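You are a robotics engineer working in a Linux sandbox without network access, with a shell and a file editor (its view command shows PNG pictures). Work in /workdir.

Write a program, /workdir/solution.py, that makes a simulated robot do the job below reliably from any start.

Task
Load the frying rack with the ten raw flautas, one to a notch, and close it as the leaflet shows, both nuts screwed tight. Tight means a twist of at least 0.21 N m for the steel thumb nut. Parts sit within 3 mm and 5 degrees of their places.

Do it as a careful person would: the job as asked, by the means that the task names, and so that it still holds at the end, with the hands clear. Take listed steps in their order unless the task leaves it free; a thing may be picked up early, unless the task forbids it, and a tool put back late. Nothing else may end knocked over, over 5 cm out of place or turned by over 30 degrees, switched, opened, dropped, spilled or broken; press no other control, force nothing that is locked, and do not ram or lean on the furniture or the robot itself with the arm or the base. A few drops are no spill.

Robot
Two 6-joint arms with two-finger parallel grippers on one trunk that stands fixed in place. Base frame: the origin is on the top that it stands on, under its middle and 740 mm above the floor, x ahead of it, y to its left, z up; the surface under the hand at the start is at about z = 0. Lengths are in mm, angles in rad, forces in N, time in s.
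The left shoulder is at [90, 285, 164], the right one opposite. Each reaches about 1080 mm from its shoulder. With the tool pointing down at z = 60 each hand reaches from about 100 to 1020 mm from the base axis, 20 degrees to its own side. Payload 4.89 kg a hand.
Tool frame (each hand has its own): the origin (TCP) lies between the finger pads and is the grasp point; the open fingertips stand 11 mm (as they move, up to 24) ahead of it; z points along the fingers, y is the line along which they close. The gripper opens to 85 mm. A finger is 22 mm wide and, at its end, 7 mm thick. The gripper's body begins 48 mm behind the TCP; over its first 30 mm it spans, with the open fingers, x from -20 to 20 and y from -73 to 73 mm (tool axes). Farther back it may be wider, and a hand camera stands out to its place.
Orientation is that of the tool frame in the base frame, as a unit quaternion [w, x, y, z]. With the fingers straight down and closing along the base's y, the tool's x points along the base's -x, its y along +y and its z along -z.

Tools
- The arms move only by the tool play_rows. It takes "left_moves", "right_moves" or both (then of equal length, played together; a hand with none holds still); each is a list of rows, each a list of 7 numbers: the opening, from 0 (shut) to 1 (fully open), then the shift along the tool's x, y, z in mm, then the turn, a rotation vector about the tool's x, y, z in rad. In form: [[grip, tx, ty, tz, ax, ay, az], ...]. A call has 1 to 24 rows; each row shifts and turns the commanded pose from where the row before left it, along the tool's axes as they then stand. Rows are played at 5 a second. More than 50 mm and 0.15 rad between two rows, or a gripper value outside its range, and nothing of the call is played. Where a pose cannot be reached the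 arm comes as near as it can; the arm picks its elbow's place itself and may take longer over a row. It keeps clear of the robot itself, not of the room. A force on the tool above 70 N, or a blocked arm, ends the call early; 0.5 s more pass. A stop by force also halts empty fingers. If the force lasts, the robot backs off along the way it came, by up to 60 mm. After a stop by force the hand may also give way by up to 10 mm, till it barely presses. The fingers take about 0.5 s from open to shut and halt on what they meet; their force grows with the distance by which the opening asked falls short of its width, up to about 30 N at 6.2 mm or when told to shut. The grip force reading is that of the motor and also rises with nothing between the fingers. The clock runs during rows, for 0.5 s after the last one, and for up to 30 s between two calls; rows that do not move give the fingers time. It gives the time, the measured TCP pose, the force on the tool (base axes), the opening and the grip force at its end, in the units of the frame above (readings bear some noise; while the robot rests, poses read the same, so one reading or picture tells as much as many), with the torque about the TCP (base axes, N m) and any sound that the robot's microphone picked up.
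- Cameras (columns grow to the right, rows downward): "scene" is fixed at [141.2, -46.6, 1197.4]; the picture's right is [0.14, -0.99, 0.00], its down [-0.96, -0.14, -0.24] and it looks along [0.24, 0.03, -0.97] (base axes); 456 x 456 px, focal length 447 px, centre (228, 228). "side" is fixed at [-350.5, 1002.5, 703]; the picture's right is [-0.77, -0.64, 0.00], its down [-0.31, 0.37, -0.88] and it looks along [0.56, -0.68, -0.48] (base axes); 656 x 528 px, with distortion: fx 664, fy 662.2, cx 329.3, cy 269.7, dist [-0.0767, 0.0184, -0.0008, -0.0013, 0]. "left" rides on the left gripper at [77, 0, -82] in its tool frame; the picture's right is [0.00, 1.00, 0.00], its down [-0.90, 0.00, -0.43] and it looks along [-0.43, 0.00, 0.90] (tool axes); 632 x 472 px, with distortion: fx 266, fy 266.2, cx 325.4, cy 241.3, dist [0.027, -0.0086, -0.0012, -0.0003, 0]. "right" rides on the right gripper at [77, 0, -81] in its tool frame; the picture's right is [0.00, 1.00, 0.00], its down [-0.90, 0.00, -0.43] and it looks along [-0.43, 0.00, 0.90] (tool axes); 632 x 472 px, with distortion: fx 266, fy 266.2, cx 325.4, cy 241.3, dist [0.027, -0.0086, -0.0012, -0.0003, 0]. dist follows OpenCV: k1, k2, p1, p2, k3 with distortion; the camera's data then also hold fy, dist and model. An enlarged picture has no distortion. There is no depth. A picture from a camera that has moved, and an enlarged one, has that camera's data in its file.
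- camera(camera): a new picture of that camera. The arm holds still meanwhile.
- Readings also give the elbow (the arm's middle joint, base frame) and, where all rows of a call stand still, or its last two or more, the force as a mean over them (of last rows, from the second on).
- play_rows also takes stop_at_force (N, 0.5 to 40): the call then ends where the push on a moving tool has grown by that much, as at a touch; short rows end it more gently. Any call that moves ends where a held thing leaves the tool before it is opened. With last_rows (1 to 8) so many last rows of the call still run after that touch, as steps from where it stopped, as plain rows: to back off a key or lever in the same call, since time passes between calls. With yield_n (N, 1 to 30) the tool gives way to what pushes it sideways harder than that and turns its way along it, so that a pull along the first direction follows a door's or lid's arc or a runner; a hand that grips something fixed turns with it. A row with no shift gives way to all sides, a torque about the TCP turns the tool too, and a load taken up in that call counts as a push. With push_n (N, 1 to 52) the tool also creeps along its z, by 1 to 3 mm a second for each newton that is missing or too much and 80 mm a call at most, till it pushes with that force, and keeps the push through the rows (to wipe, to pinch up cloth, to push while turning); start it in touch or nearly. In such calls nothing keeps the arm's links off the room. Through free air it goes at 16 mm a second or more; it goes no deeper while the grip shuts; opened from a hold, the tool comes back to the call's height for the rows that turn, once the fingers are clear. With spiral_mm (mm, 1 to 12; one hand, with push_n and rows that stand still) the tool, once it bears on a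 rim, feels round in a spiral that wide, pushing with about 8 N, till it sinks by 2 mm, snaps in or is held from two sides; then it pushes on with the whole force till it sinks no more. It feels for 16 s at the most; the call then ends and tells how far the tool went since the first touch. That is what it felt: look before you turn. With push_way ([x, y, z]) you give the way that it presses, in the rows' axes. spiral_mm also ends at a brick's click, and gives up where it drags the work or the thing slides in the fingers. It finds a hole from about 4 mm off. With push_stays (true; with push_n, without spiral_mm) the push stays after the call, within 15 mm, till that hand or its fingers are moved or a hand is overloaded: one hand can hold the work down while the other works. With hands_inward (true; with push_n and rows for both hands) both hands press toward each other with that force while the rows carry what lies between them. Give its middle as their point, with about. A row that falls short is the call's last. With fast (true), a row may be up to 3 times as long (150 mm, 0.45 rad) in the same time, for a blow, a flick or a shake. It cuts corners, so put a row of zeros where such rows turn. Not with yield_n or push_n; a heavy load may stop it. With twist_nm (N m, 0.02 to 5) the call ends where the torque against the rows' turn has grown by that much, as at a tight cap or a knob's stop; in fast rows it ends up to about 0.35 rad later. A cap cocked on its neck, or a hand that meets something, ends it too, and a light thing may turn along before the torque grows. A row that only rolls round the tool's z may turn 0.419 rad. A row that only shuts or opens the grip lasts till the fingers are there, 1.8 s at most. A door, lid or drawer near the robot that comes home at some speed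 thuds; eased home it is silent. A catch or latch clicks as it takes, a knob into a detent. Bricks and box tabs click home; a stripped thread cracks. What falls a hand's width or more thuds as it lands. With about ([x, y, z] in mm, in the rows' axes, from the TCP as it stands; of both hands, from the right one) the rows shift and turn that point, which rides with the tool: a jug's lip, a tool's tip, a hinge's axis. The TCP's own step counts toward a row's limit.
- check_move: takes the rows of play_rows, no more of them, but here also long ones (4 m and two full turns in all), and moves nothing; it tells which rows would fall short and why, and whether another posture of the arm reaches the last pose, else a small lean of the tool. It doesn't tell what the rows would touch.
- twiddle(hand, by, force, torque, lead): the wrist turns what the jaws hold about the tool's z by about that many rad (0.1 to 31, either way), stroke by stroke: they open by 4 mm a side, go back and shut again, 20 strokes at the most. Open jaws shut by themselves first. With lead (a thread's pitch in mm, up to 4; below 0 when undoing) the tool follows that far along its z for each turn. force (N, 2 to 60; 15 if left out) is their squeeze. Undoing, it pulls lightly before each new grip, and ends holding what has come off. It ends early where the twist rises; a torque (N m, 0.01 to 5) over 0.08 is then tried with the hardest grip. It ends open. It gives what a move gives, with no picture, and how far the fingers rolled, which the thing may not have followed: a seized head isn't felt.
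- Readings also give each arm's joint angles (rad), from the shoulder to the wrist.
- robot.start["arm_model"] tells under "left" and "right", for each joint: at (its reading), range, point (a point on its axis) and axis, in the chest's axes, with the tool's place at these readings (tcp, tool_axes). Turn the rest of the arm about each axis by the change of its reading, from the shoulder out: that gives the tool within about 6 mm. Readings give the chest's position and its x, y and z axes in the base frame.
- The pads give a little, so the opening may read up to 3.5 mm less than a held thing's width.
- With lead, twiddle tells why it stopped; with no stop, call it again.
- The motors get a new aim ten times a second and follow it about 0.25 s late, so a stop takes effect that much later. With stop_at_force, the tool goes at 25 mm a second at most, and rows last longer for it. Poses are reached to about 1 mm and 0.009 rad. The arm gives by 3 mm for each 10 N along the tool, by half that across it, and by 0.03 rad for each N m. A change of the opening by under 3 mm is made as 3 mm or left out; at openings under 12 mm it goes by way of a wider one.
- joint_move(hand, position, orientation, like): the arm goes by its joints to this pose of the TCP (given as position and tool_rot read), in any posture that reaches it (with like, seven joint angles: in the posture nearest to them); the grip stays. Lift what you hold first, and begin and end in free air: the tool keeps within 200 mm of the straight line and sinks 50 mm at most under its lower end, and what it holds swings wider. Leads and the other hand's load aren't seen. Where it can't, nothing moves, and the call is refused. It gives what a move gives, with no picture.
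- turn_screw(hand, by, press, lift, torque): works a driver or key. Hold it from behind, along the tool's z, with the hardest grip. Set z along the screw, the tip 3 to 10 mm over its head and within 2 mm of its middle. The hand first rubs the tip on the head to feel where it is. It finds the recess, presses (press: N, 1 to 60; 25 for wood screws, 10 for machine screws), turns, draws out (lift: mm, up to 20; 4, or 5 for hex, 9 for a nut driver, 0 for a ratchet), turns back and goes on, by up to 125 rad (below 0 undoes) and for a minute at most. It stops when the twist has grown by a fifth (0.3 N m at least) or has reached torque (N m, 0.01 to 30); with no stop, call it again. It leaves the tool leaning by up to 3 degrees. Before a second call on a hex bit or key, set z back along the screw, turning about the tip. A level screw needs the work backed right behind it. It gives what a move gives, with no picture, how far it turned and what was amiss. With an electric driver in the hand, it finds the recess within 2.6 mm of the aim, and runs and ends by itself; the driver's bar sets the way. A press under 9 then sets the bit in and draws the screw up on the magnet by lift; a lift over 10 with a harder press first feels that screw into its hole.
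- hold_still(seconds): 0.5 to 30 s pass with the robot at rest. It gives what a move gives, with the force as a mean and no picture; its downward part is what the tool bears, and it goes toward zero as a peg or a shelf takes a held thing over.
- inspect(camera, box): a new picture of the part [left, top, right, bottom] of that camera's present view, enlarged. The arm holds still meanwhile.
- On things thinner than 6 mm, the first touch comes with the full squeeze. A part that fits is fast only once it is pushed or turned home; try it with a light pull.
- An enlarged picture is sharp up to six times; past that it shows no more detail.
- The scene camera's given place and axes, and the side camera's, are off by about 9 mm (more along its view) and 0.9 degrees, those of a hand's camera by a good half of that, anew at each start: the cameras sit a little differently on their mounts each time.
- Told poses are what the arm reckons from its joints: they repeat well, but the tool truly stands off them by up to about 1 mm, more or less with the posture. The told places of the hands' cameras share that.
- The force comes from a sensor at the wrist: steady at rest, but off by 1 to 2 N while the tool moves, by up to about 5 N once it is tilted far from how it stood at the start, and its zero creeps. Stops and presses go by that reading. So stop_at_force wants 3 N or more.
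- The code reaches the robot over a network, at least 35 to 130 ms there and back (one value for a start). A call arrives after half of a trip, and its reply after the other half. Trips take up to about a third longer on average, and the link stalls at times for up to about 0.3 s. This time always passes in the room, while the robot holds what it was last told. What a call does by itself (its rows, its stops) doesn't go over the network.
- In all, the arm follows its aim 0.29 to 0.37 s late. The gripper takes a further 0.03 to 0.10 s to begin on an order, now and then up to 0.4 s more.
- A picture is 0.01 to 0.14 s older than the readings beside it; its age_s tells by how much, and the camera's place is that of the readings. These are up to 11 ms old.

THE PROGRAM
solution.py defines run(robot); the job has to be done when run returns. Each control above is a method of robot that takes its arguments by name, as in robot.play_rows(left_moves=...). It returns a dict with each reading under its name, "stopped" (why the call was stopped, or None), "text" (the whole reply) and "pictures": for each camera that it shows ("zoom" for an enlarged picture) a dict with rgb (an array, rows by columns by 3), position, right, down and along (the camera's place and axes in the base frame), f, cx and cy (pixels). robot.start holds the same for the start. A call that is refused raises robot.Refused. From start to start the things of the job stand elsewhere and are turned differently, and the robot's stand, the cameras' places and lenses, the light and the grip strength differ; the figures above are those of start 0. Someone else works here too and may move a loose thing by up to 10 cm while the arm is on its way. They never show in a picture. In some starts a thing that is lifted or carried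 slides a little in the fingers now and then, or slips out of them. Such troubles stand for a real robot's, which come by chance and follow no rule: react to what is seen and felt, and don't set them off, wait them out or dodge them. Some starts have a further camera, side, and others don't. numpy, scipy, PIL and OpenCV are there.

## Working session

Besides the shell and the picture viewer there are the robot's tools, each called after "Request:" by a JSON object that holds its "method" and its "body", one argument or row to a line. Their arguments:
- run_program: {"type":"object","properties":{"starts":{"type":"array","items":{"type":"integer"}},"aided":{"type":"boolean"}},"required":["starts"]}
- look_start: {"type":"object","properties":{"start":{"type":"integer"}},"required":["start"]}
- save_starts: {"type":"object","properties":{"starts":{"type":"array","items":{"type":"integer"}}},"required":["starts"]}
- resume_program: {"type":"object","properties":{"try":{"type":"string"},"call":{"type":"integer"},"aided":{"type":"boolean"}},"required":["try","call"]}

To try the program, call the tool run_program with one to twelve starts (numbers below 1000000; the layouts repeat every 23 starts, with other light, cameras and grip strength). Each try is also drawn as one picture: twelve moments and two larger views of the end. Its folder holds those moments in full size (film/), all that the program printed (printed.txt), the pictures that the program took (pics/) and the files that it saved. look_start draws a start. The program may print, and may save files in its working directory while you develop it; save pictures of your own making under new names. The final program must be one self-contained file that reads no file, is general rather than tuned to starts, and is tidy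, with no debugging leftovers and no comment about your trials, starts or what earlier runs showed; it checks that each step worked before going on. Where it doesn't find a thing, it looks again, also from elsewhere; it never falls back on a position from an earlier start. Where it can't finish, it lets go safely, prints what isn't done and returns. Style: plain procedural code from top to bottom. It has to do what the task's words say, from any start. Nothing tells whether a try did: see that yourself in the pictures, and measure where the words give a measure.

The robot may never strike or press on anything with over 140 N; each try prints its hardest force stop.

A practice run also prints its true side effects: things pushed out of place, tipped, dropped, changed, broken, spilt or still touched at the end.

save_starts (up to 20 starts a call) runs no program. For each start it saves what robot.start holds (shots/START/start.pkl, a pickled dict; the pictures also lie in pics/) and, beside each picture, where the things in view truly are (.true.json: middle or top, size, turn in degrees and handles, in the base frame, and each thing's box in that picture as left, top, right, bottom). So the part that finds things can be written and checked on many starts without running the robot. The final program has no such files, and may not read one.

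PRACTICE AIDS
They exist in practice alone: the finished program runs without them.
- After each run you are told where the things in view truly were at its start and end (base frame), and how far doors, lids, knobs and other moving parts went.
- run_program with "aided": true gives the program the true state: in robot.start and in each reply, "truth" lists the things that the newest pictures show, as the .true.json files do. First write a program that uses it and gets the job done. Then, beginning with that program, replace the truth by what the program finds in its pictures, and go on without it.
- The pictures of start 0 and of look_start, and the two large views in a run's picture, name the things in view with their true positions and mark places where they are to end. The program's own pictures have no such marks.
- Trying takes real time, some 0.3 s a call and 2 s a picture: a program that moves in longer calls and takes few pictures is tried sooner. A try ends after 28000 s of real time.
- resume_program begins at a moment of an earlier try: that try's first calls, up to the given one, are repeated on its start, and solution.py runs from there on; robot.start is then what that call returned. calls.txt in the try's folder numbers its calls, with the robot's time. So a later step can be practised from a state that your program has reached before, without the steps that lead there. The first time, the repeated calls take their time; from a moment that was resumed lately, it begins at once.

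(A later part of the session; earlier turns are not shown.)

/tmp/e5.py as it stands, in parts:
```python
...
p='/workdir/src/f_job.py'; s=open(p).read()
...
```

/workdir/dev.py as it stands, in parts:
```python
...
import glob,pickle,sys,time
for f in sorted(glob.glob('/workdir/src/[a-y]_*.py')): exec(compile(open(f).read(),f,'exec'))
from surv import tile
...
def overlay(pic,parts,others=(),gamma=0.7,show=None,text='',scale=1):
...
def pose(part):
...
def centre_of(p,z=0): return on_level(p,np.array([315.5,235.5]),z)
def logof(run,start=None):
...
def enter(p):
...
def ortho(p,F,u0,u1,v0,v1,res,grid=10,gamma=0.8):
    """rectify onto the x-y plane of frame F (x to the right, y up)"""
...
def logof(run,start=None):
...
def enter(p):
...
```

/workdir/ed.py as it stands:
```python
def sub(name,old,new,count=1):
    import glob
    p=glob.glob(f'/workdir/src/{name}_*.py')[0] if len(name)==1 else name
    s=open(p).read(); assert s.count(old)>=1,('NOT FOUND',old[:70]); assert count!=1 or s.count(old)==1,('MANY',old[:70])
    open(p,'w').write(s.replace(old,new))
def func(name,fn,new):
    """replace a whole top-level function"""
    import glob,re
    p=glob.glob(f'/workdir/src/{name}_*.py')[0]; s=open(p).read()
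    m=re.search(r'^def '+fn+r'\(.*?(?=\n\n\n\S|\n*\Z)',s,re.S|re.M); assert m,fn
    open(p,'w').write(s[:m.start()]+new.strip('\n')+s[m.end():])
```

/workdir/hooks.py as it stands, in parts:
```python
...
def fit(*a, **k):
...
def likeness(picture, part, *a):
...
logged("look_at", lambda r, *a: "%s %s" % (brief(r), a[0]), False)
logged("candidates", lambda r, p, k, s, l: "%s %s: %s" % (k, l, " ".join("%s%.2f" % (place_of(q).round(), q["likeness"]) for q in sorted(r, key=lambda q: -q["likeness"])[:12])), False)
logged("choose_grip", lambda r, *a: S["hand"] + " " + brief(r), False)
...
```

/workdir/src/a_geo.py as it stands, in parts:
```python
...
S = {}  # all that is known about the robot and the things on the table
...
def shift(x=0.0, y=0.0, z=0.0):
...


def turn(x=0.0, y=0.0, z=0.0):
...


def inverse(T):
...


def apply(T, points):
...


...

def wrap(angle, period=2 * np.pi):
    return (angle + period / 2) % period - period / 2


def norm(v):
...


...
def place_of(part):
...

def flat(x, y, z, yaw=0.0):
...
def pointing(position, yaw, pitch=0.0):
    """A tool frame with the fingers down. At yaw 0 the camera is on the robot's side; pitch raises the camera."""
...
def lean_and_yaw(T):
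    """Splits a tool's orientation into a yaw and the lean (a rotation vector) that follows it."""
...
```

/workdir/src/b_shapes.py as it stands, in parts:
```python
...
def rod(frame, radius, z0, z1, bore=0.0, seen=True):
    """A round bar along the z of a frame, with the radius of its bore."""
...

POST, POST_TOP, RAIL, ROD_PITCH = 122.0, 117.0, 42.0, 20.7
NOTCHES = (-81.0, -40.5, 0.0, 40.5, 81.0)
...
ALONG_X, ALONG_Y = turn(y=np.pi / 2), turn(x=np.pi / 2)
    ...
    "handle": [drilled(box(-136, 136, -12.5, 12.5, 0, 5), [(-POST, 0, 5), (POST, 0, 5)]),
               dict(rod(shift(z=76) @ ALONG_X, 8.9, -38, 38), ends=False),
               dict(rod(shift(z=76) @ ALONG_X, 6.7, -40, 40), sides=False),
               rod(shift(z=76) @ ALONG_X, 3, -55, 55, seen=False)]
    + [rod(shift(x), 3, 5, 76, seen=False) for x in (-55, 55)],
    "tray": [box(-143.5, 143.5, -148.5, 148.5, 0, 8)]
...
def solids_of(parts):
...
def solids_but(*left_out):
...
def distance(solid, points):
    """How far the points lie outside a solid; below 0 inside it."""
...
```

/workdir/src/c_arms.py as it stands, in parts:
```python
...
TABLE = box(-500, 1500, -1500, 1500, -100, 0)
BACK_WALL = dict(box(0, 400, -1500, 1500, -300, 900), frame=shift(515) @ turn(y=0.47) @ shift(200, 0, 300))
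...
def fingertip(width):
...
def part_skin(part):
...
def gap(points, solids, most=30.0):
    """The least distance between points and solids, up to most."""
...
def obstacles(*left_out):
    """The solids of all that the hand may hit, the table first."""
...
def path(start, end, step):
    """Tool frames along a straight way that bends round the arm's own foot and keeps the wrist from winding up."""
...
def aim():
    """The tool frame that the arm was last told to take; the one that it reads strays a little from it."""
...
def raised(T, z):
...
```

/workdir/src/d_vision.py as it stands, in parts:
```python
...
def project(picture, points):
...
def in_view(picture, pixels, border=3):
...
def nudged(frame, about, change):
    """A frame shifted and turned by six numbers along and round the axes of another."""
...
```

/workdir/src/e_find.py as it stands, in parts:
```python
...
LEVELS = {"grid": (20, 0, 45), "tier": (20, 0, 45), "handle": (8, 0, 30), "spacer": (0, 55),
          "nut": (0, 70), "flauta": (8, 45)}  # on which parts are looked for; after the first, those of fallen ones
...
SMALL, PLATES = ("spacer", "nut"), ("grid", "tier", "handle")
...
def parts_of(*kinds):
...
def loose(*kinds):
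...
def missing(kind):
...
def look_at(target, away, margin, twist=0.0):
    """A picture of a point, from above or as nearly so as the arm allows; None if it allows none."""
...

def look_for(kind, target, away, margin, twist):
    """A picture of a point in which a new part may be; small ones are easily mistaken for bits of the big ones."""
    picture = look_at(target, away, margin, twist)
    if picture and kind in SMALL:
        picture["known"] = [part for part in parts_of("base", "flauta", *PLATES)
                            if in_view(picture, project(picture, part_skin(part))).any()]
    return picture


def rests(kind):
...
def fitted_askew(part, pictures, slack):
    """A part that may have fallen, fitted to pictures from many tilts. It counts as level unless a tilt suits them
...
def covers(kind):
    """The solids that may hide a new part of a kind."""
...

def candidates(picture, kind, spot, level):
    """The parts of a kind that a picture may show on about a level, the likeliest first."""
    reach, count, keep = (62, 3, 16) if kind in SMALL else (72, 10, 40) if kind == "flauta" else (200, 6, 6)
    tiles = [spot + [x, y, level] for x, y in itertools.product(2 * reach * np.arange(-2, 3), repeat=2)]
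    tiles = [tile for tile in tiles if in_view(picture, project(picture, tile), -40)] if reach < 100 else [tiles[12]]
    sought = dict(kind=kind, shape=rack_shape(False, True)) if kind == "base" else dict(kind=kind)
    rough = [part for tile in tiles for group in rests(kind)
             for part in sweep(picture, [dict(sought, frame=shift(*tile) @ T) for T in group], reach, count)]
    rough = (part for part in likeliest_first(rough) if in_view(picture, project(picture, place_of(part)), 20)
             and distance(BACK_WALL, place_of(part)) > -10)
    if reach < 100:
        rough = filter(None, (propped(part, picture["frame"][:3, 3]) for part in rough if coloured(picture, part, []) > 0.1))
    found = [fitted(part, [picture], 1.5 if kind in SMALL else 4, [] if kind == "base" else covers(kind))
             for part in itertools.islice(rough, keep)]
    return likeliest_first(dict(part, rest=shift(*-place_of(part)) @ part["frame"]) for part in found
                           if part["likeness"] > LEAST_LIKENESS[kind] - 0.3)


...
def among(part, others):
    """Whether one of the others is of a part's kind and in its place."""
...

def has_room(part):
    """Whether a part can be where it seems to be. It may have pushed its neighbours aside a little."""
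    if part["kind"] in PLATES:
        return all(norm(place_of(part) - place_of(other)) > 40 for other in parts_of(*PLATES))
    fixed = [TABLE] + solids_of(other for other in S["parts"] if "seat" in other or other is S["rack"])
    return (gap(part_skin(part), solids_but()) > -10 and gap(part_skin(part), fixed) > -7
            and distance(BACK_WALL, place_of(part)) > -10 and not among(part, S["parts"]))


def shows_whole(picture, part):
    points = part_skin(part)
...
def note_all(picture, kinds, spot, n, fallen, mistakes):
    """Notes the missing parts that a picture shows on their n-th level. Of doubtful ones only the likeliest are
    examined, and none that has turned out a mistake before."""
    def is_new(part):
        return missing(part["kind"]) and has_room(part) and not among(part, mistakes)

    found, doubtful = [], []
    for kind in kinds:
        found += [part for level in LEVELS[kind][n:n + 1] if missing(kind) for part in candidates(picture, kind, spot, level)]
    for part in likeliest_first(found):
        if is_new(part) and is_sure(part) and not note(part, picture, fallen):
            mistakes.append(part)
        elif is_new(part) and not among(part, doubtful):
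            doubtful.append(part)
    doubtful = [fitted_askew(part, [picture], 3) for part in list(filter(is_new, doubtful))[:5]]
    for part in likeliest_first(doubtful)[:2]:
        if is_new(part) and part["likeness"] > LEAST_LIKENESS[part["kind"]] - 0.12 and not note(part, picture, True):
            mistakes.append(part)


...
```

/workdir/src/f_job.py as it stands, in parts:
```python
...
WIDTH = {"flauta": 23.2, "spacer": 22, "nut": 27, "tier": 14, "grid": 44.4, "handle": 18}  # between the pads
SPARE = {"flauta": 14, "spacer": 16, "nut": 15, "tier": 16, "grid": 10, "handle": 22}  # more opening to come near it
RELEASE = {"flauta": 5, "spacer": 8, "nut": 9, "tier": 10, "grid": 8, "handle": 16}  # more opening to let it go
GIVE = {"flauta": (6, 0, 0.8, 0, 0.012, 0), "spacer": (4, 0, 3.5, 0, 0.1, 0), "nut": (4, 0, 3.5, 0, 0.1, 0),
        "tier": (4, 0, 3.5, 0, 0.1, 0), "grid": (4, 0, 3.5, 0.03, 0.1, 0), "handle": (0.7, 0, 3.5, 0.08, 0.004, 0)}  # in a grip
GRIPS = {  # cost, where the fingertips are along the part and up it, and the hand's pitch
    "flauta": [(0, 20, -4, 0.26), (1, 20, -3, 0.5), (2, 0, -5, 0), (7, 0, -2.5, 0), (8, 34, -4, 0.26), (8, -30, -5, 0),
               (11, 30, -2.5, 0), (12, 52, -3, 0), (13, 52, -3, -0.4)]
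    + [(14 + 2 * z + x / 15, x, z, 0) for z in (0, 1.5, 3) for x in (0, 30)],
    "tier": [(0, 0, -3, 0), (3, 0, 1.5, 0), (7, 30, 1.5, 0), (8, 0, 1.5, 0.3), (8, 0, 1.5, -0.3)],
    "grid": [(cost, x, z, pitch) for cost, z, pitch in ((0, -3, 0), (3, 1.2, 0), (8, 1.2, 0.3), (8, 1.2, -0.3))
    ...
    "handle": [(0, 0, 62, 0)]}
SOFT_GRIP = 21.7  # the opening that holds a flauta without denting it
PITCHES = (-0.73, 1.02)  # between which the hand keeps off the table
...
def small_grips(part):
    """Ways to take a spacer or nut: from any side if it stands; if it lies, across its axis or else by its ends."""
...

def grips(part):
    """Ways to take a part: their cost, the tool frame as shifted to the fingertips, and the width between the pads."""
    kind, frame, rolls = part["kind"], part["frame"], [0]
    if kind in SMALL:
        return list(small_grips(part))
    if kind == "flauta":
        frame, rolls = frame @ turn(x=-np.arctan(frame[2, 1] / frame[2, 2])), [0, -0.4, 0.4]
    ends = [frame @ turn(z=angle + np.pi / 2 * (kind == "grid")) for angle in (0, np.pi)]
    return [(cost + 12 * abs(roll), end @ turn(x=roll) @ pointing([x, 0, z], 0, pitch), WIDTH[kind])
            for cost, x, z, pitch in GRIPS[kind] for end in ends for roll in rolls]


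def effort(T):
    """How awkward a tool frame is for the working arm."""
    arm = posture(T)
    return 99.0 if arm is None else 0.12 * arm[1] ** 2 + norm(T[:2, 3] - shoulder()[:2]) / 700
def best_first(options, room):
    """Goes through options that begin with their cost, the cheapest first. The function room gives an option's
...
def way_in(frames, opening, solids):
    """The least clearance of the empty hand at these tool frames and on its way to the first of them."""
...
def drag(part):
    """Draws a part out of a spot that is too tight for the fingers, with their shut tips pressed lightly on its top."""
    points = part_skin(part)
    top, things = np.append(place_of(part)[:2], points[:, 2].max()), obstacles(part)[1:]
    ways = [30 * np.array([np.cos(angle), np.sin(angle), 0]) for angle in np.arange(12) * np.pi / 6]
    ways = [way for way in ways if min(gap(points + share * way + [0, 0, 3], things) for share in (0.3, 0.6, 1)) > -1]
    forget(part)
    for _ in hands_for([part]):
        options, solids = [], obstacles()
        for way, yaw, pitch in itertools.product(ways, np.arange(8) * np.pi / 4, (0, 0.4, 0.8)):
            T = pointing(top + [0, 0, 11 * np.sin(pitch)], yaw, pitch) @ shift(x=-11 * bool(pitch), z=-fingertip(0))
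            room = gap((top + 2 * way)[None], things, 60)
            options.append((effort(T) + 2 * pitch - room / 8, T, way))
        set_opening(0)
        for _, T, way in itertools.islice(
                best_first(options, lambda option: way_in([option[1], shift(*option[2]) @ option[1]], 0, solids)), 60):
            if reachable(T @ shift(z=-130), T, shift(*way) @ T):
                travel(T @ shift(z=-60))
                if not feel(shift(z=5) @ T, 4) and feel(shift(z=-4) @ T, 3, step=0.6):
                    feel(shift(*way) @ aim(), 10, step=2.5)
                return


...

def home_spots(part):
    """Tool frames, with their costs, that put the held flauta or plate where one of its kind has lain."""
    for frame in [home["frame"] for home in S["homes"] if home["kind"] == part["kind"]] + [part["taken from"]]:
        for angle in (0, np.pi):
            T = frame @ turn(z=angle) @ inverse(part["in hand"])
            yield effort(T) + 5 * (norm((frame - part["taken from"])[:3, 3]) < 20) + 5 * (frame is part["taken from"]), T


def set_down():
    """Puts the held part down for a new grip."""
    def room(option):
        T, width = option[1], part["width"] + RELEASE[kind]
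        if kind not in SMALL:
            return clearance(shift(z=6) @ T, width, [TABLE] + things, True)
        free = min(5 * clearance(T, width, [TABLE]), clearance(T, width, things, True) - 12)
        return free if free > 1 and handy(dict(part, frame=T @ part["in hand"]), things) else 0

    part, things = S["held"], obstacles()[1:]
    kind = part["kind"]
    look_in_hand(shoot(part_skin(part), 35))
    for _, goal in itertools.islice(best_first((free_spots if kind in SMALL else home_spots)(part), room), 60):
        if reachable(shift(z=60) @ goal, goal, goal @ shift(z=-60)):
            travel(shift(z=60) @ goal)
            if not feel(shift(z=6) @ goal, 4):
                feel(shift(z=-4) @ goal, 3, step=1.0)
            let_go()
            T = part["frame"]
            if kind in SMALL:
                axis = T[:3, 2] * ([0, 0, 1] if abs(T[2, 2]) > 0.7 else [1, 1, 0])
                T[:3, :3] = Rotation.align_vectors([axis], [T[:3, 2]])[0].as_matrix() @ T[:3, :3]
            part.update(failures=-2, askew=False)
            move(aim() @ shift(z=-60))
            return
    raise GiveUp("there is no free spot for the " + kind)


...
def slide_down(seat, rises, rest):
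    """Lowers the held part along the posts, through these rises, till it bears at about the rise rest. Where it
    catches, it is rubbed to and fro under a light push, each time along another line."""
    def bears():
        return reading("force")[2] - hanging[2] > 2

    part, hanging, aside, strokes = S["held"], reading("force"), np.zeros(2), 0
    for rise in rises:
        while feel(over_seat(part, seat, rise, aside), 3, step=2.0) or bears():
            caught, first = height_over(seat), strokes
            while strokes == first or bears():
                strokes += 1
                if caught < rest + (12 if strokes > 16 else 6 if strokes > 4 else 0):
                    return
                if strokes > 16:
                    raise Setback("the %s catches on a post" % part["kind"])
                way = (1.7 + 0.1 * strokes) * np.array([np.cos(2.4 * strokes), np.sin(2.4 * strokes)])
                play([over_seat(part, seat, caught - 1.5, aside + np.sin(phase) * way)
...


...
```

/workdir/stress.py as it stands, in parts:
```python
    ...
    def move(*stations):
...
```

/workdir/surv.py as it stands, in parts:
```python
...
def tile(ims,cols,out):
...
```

```bash
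cd /workdir; cp -r src src_old4; cat > /tmp/e3.py <<'EOF'
import sys,re; sys.path.insert(0,'/workdir')
from ed import *
# geometry
sub('a','''def wrap(''','''def roll_of(T):
    """How far a frame is turned about its x, from having its z up."""
    return np.arctan2(T[2, 1], T[2, 2])


def wrap(''')
# shapes: the handle's uprights are looked for
sub('b','''    + [rod(shift(x), 3, 5, 76, seen=False) for x in (-55, 55)],''','''    + [dict(rod(shift(x), 3, z0, z1, seen=z1 < 70), ends=False) for x in (-55, 55) for z0, z1 in ((5, 60), (60, 76))],''')
func('e','look_for','''
def look_for(kind, target, away, margin, twist):
    """A picture of a point in which a new part may be; one of metal is easily mistaken for bits of the others."""
    picture = look_at(target, away, margin, twist)
    if picture and kind != "flauta":
        picture["known"] = [part for part in parts_of("base", "flauta", *PLATES) if (kind in SMALL or "homes" in S)
                            and in_view(picture, project(picture, part_skin(part))).any()]
    return picture
''')
func('e','rests','''
def rests(kind, fallen):
    """The ways in which a part may rest on the level z = 0, as groups of frames."""
    def turned(frame, n, span=np.pi):
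        return [turn(z=angle) @ frame for angle in np.arange(n) * span / n]

    if kind == "spacer":
        return [[shift(z=15)], turned(shift(z=10.5) @ ALONG_X, 15)]
    if kind == "nut":
        return [[shift(z=14)], [shift(z=6) @ turn(x=np.pi)], turned(shift(z=13.5) @ ALONG_X, 24, 2 * np.pi),
                turned(shift(z=14.7) @ turn(y=1.035), 24, 2 * np.pi)]
    if kind == "flauta":
        return [turned(shift(z=11.5), 60)]
    toppled = shift(z=12.7) @ turn(x=1.618) if kind == "handle" else shift(z=10) @ turn(x=0.33)
    return [turned(np.eye(4), 90)] + ([turned(toppled, 180, 2 * np.pi)] if fallen else [])
''')
sub('e','def candidates(picture, kind, spot, level):','def candidates(picture, kind, spot, level, fallen=False):')
sub('e','for group in rests(kind)\n','for group in rests(kind, fallen)\n')
sub('e','(72, 10, 40) if kind == "flauta" else (200, 6, 6)','(72, 10, 40) if kind == "flauta" else (200, 6, 12)')
sub('e','''        found += [part for level in LEVELS[kind][n:n + 1] if missing(kind) for part in candidates(picture, kind, spot, level)]''',
'''        if missing(kind) and n < len(LEVELS[kind]):
            found += candidates(picture, kind, spot, LEVELS[kind][n], fallen)''')
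func('e','has_room','''
def has_room(part):
    """Whether a part can be where it seems to be. It may have pushed its neighbours aside a little."""
    fixed = [TABLE] + solids_of(other for other in S["parts"] if "seat" in other or other is S["rack"])
    if gap(part_skin(part), fixed) < -7 or distance(BACK_WALL, place_of(part)) < -10:
        return False
    if part["kind"] in PLATES:
        return all(norm(place_of(part) - place_of(other)) > 40 for other in loose(*PLATES))
    return gap(part_skin(part), solids_but()) > -10 and not among(part, S["parts"])
''')
s=open('/workdir/src/f_job.py').read()
a=s.index('GRIPS = {'); b=s.index('SOFT_GRIP =')
s=s[:a]+'''GRIPS = {  # cost, where the fingertips are along the part, across it and up it, and the hand's pitch
    "flauta": [(0, 20, 0, -4, 0.26), (1, 20, 0, -3, 0.5), (2, 0, 0, -5, 0), (7, 0, 0, -2.5, 0), (8, 34, 0, -4, 0.26),
               (8, -30, 0, -5, 0), (11, 30, 0, -2.5, 0), (12, 52, 0, -3, 0), (13, 52, 0, -3, -0.4)]
    + [(14 + 2 * z + x / 15, x, 0, z, 0) for z in (0, 1.5, 3) for x in (0, 30)],
    "tier": [(abs(x) / 6 + 0.7 * (z + 3) + 20 * abs(pitch), x, 0, z, pitch)
             for x, z, pitch in itertools.product((0, -25, 25, -45, 45), (-3, 1.5, 4), (0, -0.3, 0.3))],
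    "grid": [(3 * abs(n) + 0.7 * (z + 3) + 20 * abs(pitch), x, n * ROD_PITCH, z, pitch)
             for x, n, z, pitch in itertools.product((-22.5, 22.5), range(-2, 3), (-3, 1, 2.4), (0, -0.3, 0.3))],
    "handle": [(abs(x) / 5 + 0.4 * (z + 14) + 20 * abs(pitch), x, 0, z, pitch)
               for x, z, pitch in itertools.product((0, -20, 20), (-14, -6, -3), (0, -0.3, 0.3))]}
'''+s[b:]
open('/workdir/src/f_job.py','w').write(s)
sub('f','"grid": 8, "handle": 16}  # more opening to let it go','"grid": 8, "handle": 30}  # more opening to let it go')
func('f','grips','''
def grips(part):
    """Ways to take a part: their cost, the tool frame as shifted to the fingertips, and the width between the pads.
    Flautas and the handle's bar are round, so the hand may roll about them."""
    kind, frame, rolls = part["kind"], part["frame"], [(0, 0)]
    if kind in SMALL:
        return list(small_grips(part))
    rolled = roll_of(frame)
    if kind == "flauta":
        rolls = [(12 * abs(roll), roll - rolled) for roll in (0, -0.4, 0.4)]
    if kind == "handle":
        frame, rolls = frame @ shift(z=BAR), [(12 * abs(roll - rolled), roll - rolled) for roll in (0, -0.2, 0.2)]
    return [(cost + more, frame @ turn(x=roll) @ turn(z=angle + np.pi / 2 * (kind == "grid")) @ pointing(tips, 0, pitch),
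             WIDTH[kind]) for cost, *tips, pitch in GRIPS[kind] for more, roll in rolls for angle in (0, np.pi)]
''')
sub('b','POST, POST_TOP, RAIL, ROD_PITCH = 122.0, 117.0, 42.0, 20.7','POST, POST_TOP, RAIL, ROD_PITCH, BAR = 122.0, 117.0, 42.0, 20.7, 76.0')
sub('b','shift(z=76)','shift(z=BAR)',3)
sub('b','(60, 76)','(60, BAR)')
sub('f','''    top, things = np.append(place_of(part)[:2], points[:, 2].max()), obstacles(part)[1:]
''','''    middle = points[norm((points - place_of(part))[:, :2]) < 20]
    top, things = np.append(place_of(part)[:2], middle[:, 2].max()), obstacles(part)[1:]
''')
func('f','home_spots','''
def tipped(roll):
    """How the handle's frame moves as it is tipped over a long edge of its plate."""
    return nudged(np.eye(4), shift(y=-12.5 * np.sign(roll)), [0, 0, 0, roll, 0, 0])


def home_spots(part):
    """Tool frames, with their costs, that put the held flauta or plate where one of its kind has lain. A handle that
    was taken lying is put down tipped, but upright enough to fall back on its plate."""
    kinds, rolls = (PLATES, (0, -0.45, 0.45)) if part["kind"] == "handle" else ([part["kind"]], [0])
    for frame in [home["frame"] for home in S["homes"] if home["kind"] in kinds] + [part["taken from"]]:
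        cost = 5 * (norm((frame - part["taken from"])[:3, 3]) < 20) + 25 * (frame is part["taken from"])
        for angle, roll in itertools.product((0, np.pi), rolls):
            T = frame @ turn(z=angle) @ tipped(roll) @ inverse(part["in hand"])
            yield cost + effort(T) + 6 * norm(lean_and_yaw(T)[0]) ** 2, T
''')
sub('f','''            part.update(failures=-2, askew=False)
            move(aim() @ shift(z=-60))
''','''            if kind == "handle" and abs(roll_of(T)) < 0.7:
                T = T @ inverse(tipped(roll_of(T)))
            part.update(frame=T, failures=-2, askew=False)
            move(aim() @ shift(z=-70))
''')
sub('f','goal, goal @ shift(z=-60)):','goal, goal @ shift(z=-70)):')
sub('f','''                if caught < rest + (12 if strokes > 16 else 6 if strokes > 4 else 0):
''','''                if caught < rest + (0 if strokes < 5 else 6 if strokes < 13 else 25 if part["kind"] == "spacer" else 12):
''')
sub('/workdir/hooks.py','lambda r, p, k, s, l: "%s %s: %s"','lambda r, p, k, s, l, *a: "%s %s: %s"')
EOF
python3 /tmp/e3.py
cat > /tmp/t8.py <<'EOF'
exec(open('/workdir/dev.py').read())
def known(p,kind):
    p['known']=[q for q in parts_of('base','flauta',*PLATES) if in_view(p,project(p,part_skin(q))).any()]; return p
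def options(part,n=4):
    out=[]
    for (cost,tips,width),tight in itertools.product(grips(part),(False,True)):
        grip=raised(tips,2.2+11*abs(tips[2,0]))@shift(z=-fingertip(width))
        out.append((cost+effort(grip)+5*tight,grip,width+(5.5 if tight else SPARE[part['kind']])))
    t=time.time()
    for c,g,op in itertools.islice(best_first(out,lambda o:way_in([o[1]],o[2],obstacles(part))),n):
        print('     cost %.1f room %.1f op %.1f'%(c,way_in([g],op,obstacles(part)),op),lean_and_yaw(g)[0],apply(inverse(part['frame']),(g@shift(z=fingertip(WIDTH[part['kind']])))[:3,3]),'%.1fs'%(time.time()-t))
def case(run,start,a,views,kind,level,n=3):
    pics,_=logof(run,start); p=known(enter(pics[a]),kind); S.setdefault('homes',[])
    t=time.time(); spot=centre_of(p)*[1,1,0]
    f=candidates(p,kind,spot,level,True); print('==',run,start,a,kind,'%.1fs'%(time.time()-t),len(f))
    d=[]
    for q in f:
        if has_room(q) and not among(q,d): d.append(q)
    for q in d[:n]:
        t=time.time(); l=fitted_askew(q,[p],3); print('  ',pose(q),'\n       ->',pose(l),'%.1fs'%(time.time()-t))
    best=None
    for v in views:
        t=time.time(); V=known(pics[v],kind); b=fitted_askew(d[0],[p,V],6); print('   view',v,pose(b),b['askew'],[round(likeness(x,b,covers(kind)),2) for x in (p,V)],has_room(b),'%.1fs'%(time.time()-t)); best=best or b
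    S['parts'].append(best); options(best)
    return best,pics
if __name__=='__main__':
    case(28,164,61,[62],'tier',20)
    case(28,165,122,[123],'grid',20)
    case(28,166,132,[133,134],'handle',8)
    case(28,167,65,[67,68],'tier',20)
EOF
python3 /tmp/t8.py
```

```text
== 28 164 61 tier 5.5s 10
   tier [338.3 -23.3  32. ] yaw 77.5 z-axis [0. 0. 1.] like 0.57 
       -> tier [337.7 -25.9  34.3] yaw 77.4 z-axis [-0.02 -0.11  0.99] like 0.80 1.2s
   tier [346.1  11.8  35. ] yaw 77.5 z-axis [0. 0. 1.] like 0.43 
       -> tier [346.1  11.6  37.1] yaw 77.5 z-axis [0. 0. 1.] like 0.43 1.2s
   tier [328.5 -67.4  30.9] yaw 77.4 z-axis [0. 0. 1.] like 0.39 
       -> tier [328.5 -67.4  32.4] yaw 77.4 z-axis [0. 0. 1.] like 0.38 1.2s
   view 62 tier [337.7 -25.9  33.5] yaw 77.4 z-axis [-0.01 -0.1   0.99] like 0.72 True [0.78, 0.72] True 2.6s
     cost 8.2 room 6.9 op 30.0 [ 0.1  -0.01  0.  ] [-45.   0.  -3.] 0.1s
     cost 8.8 room 6.9 op 30.0 [ 0.1  -0.01  0.  ] [-45.   0.  -3.] 0.2s
     cost 11.4 room 7.3 op 30.0 [ 0.1  -0.01  0.  ] [-45.    0.    1.5] 0.3s
     cost 11.9 room 7.3 op 30.0 [ 0.1  -0.01  0.  ] [-45.    0.    1.5] 0.4s
== 28 165 122 grid 5.2s 12
   grid [ 406.5 -188.1   19.2] yaw 99.4 z-axis [0. 0. 1.] like 0.85 
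       -> grid [ 406.5 -188.1   19.2] yaw 99.4 z-axis [0. 0. 1.] like 0.85 4.1s
   grid [ 409.9 -208.5   18.7] yaw 99.4 z-axis [0. 0. 1.] like 0.66 
       -> grid [ 406.5 -188.1   19.2] yaw 99.4 z-axis [0. 0. 1.] like 0.85 4.1s
   grid [ 403.2 -167.7   18.9] yaw 99.4 z-axis [0. 0. 1.] like 0.63 
       -> grid [ 406.5 -188.1   19.2] yaw 99.4 z-axis [0. 0. 1.] like 0.85 4.2s
   view 123 grid [ 406.4 -187.9   19.2] yaw 99.4 z-axis [0. 0. 1.] like 0.67 False [0.84, 0.67] True 8.8s
     cost 3.6 room 8.0 op 54.4 [ 0. -0.  0.] [20.7 22.5 -3. ] 0.1s
     cost 3.6 room 8.0 op 54.4 [ 0. -0.  0.] [ 20.7 -22.5  -3. ] 0.1s
     cost 3.6 room 6.3 op 54.4 [ 0. -0.  0.] [-20.7  22.5  -3. ] 0.1s
     cost 3.6 room 3.0 op 54.4 [ 0. -0.  0.] [-20.7 -22.5  -3. ] 0.2s
== 28 166 132 handle 2.1s 9
   handle [ 479.  -245.2   12.4] yaw -89.8 z-axis [-1.   -0.   -0.05] like 0.62 
       -> handle [ 478.9 -242.9    9.9] yaw -89.8 z-axis [-1.   -0.   -0.02] like 0.77 0.6s
   handle [ 478.9 -214.    15.4] yaw -89.8 z-axis [-1.   -0.   -0.05] like 0.51 
       -> handle [ 478.9 -213.6   13.8] yaw -89.8 z-axis [-1.   -0.   -0.05] like 0.50 0.6s
   handle [ 479.1 -269.4   14.6] yaw -89.8 z-axis [-1.   -0.   -0.05] like 0.50 
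       -> handle [ 479.  -269.7   13.1] yaw -89.8 z-axis [-1.   -0.   -0.05] like 0.50 0.6s
   view 133 handle [ 478.9 -240.8   19. ] yaw -89.8 z-axis [-1.   -0.   -0.05] like 0.47 False [0.68, 0.47] True 1.5s
   view 134 handle [ 478.9 -241.    18.8] yaw -89.8 z-axis [-1.   -0.   -0.05] like 0.55 False [0.68, 0.55] True 1.5s
     cost 24.6 room 4.4 op 40.0 [0. 0. 0.] [ 0.   -3.   76.14] 0.2s
     cost 24.7 room 4.4 op 40.0 [-0.  0.  0.] [ 0.   -3.   76.14] 0.2s
     cost 23.4 room 1.4 op 40.0 [0. 0. 0.] [ 0.   -5.99 76.28] 0.3s
     cost 23.5 room 1.4 op 40.0 [-0.  0.  0.] [ 0.   -5.99 76.28] 0.3s
== 28 167 65 tier 5.5s 5
   tier [304.1  -8.4  19.3] yaw 0.6 z-axis [ 0.   -0.32  0.95] like 0.57 
       -> tier [303.9  -7.5  20.5] yaw 0.5 z-axis [-0.   -0.44  0.9 ] like 0.79 1.2s
   tier [332.7  -7.9  21. ] yaw 0.7 z-axis [ 0.   -0.32  0.95] like 0.34 
       -> tier [332.7  -7.8  20.1] yaw 0.7 z-axis [ 0.   -0.32  0.95] like 0.33 1.2s
   tier [274.7  -8.6  20.7] yaw 0.6 z-axis [ 0.   -0.32  0.95] like 0.30 
       -> tier [274.8  -8.6  20. ] yaw 0.6 z-axis [ 0.   -0.32  0.95] like 0.31 1.2s
   view 67 tier [304.1  -7.8  20.9] yaw 0.6 z-axis [ 0.   -0.44  0.9 ] like 0.74 True [0.76, 0.74] True 2.7s
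   view 68 tier [304.   -7.5  20.6] yaw 0.6 z-axis [ 0.   -0.44  0.9 ] like 0.76 True [0.79, 0.76] True 2.8s
     cost 0.7 room 9.5 op 30.0 [0.46 0.   0.  ] [-0.  0. -3.] 0.0s
     cost 1.5 room 9.5 op 30.0 [0.46 0.   0.  ] [-0.  0. -3.] 0.1s
     cost 3.9 room 13.5 op 30.0 [0.46 0.   0.  ] [-0.   0.   1.5] 0.1s
     cost 4.6 room 13.5 op 30.0 [0.46 0.   0.  ] [-0.   0.   1.5] 0.1s
```

```bash
cd /workdir; cat > /tmp/t9.py <<'EOF'
exec(open('/tmp/t8.py').read().split("if __name__")[0])
pics,_=logof(28,166); P=[known(enter(pics[k]),'handle') for k in (132,133,134,135)]
q=dict(kind='handle',frame=flat(479,-241,8+12.7,np.radians(-89.8))@turn(x=1.618),askew=True)
q=fit(q,P,[3,3,3,0.03,0.03,0.02]); print(pose(q),[round(likeness(p,q),2) for p in P]); print([pose(t) for t in parts_of('tray')])
tile([overlay(p,[q],scale=1.5,show='handle') for p in P],2,'v/s.png')
EOF
python3 /tmp/t9.py
```

```text
handle [ 478.9 -241.    18.9] yaw -89.8 z-axis [-1.   -0.   -0.05] like 0.47 [0.68, 0.47, 0.55, 0.61]
['tray [ 363.6 -244.9    2.4] yaw -0.1 z-axis [0. 0. 1.] like 0.66']
```

View /workdir/v/s.png

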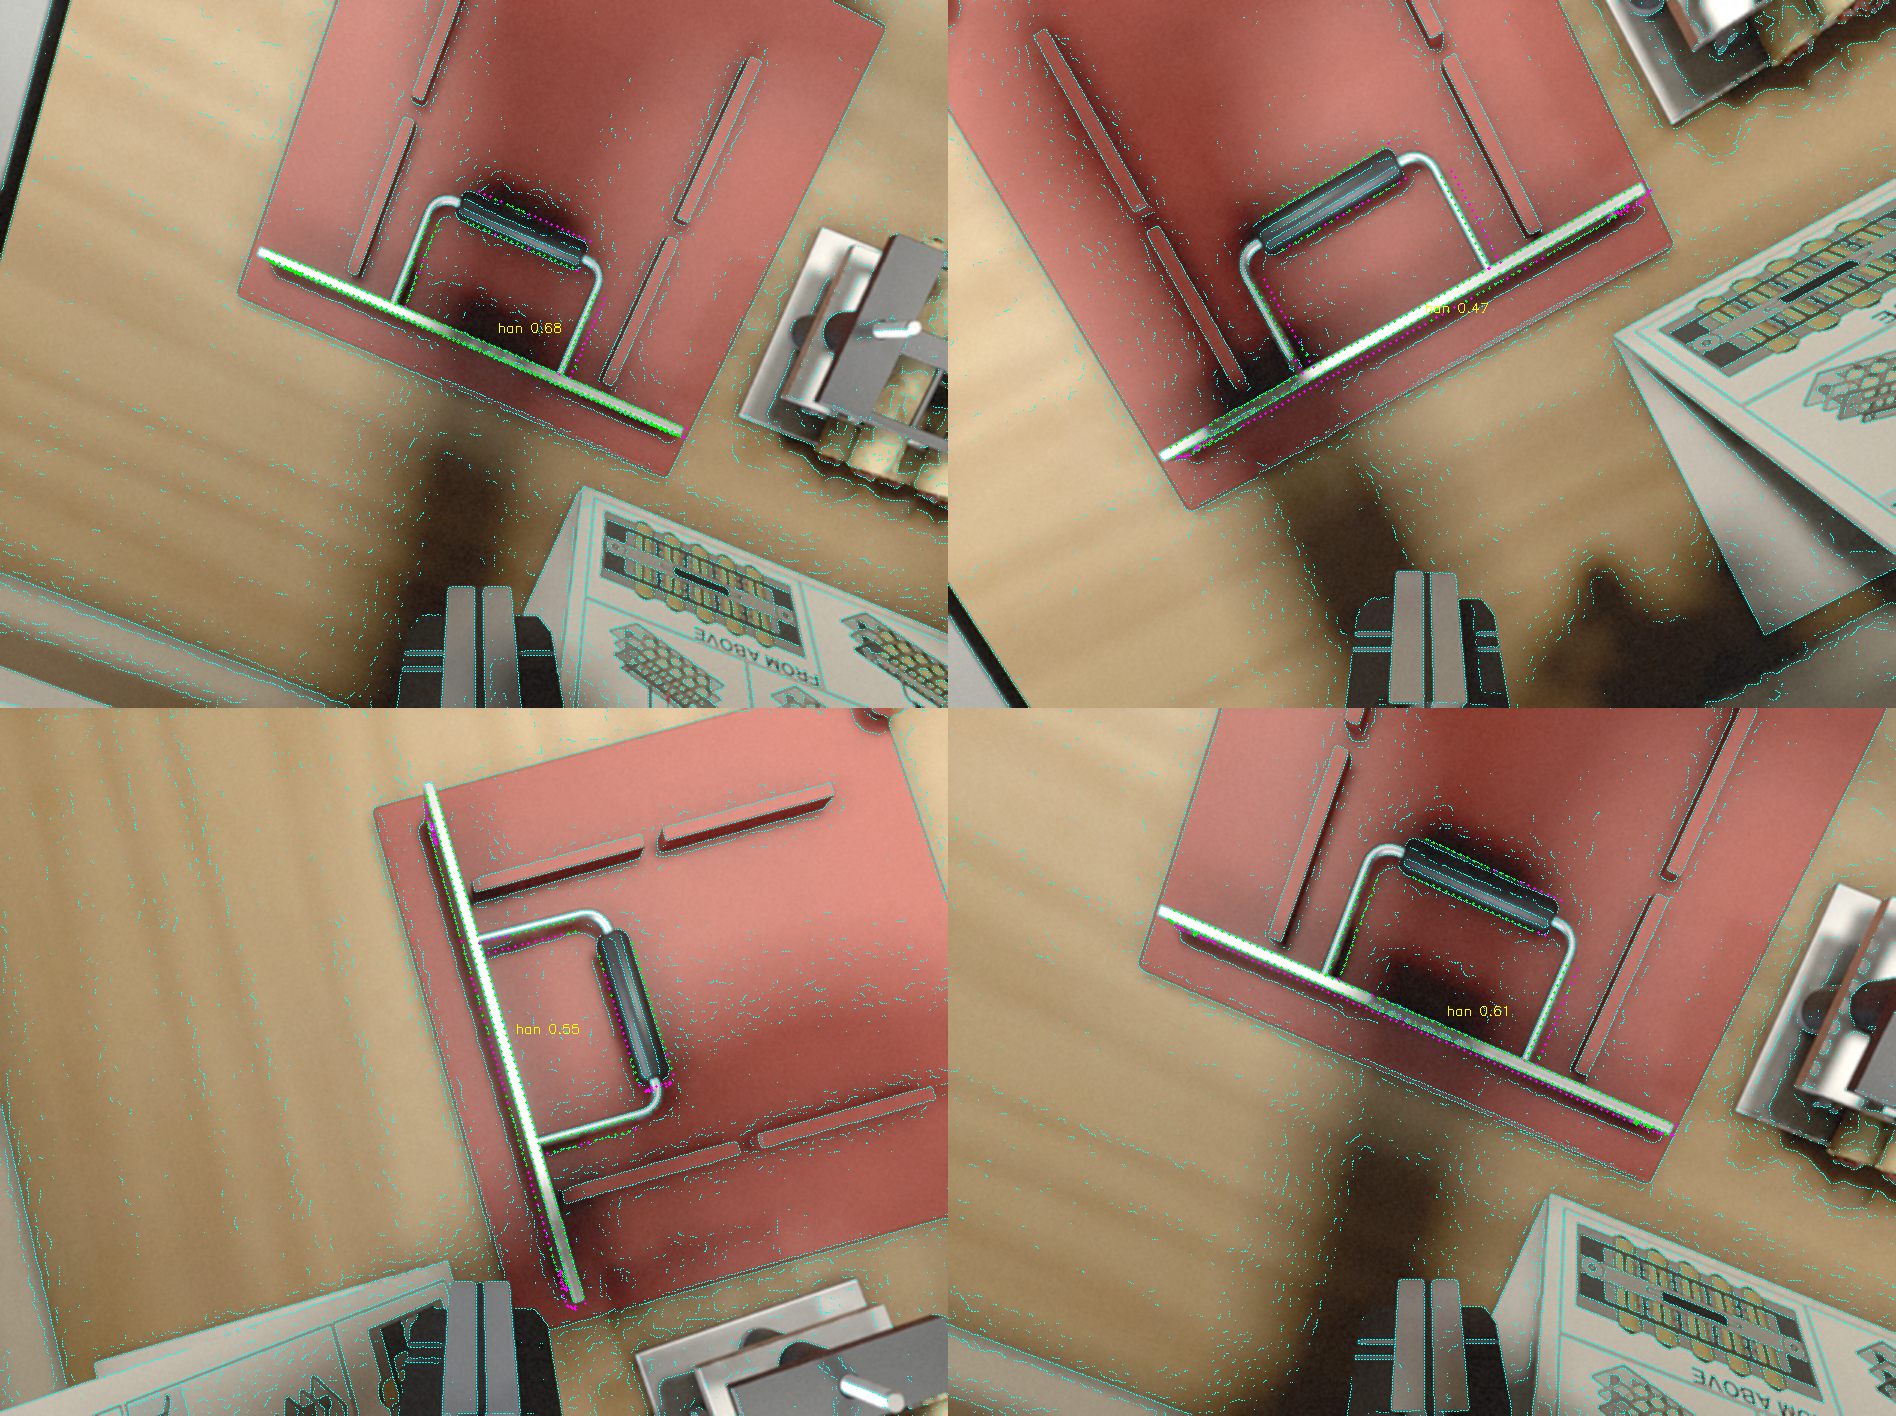

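```bash
cd /workdir; cat > /tmp/t9.py <<'EOF'
exec(open('/tmp/t8.py').read().split("if __name__")[0])
pics,_=logof(28,166); P=[known(enter(pics[k]),'handle') for k in (133,134,135)]
F=flat(479,-245,19,np.radians(90.2))
tile([ortho(p,F,-150,150,-20,100,0.2,grid=5 if 0 else 10) for p in P],1,'v/s.png')
for y in (-246,-245,-244,-243):
    q=dict(kind='handle',frame=flat(479,y,8+12.7,np.radians(-89.8))@turn(x=1.618),askew=True)
    q=fit(q,P,[1,0.3,1,0.01,0.01,0.005]); print(pose(q),[round(likeness(p,q),2) for p in P])
EOF
python3 /tmp/t9.py
```

```text
handle [ 478.6 -245.9   16.8] yaw -89.8 z-axis [-1.   -0.   -0.05] like 0.42 [0.48, 0.44, 0.42]
handle [ 478.6 -245.    16.6] yaw -89.7 z-axis [-1.   -0.01 -0.05] like 0.40 [0.46, 0.5, 0.4]
handle [ 478.8 -244.1   18.3] yaw -89.7 z-axis [-1.   -0.01 -0.06] like 0.41 [0.43, 0.54, 0.41]
handle [ 478.9 -243.5   19.4] yaw -89.7 z-axis [-1.   -0.01 -0.06] like 0.49 [0.49, 0.52, 0.5]
```

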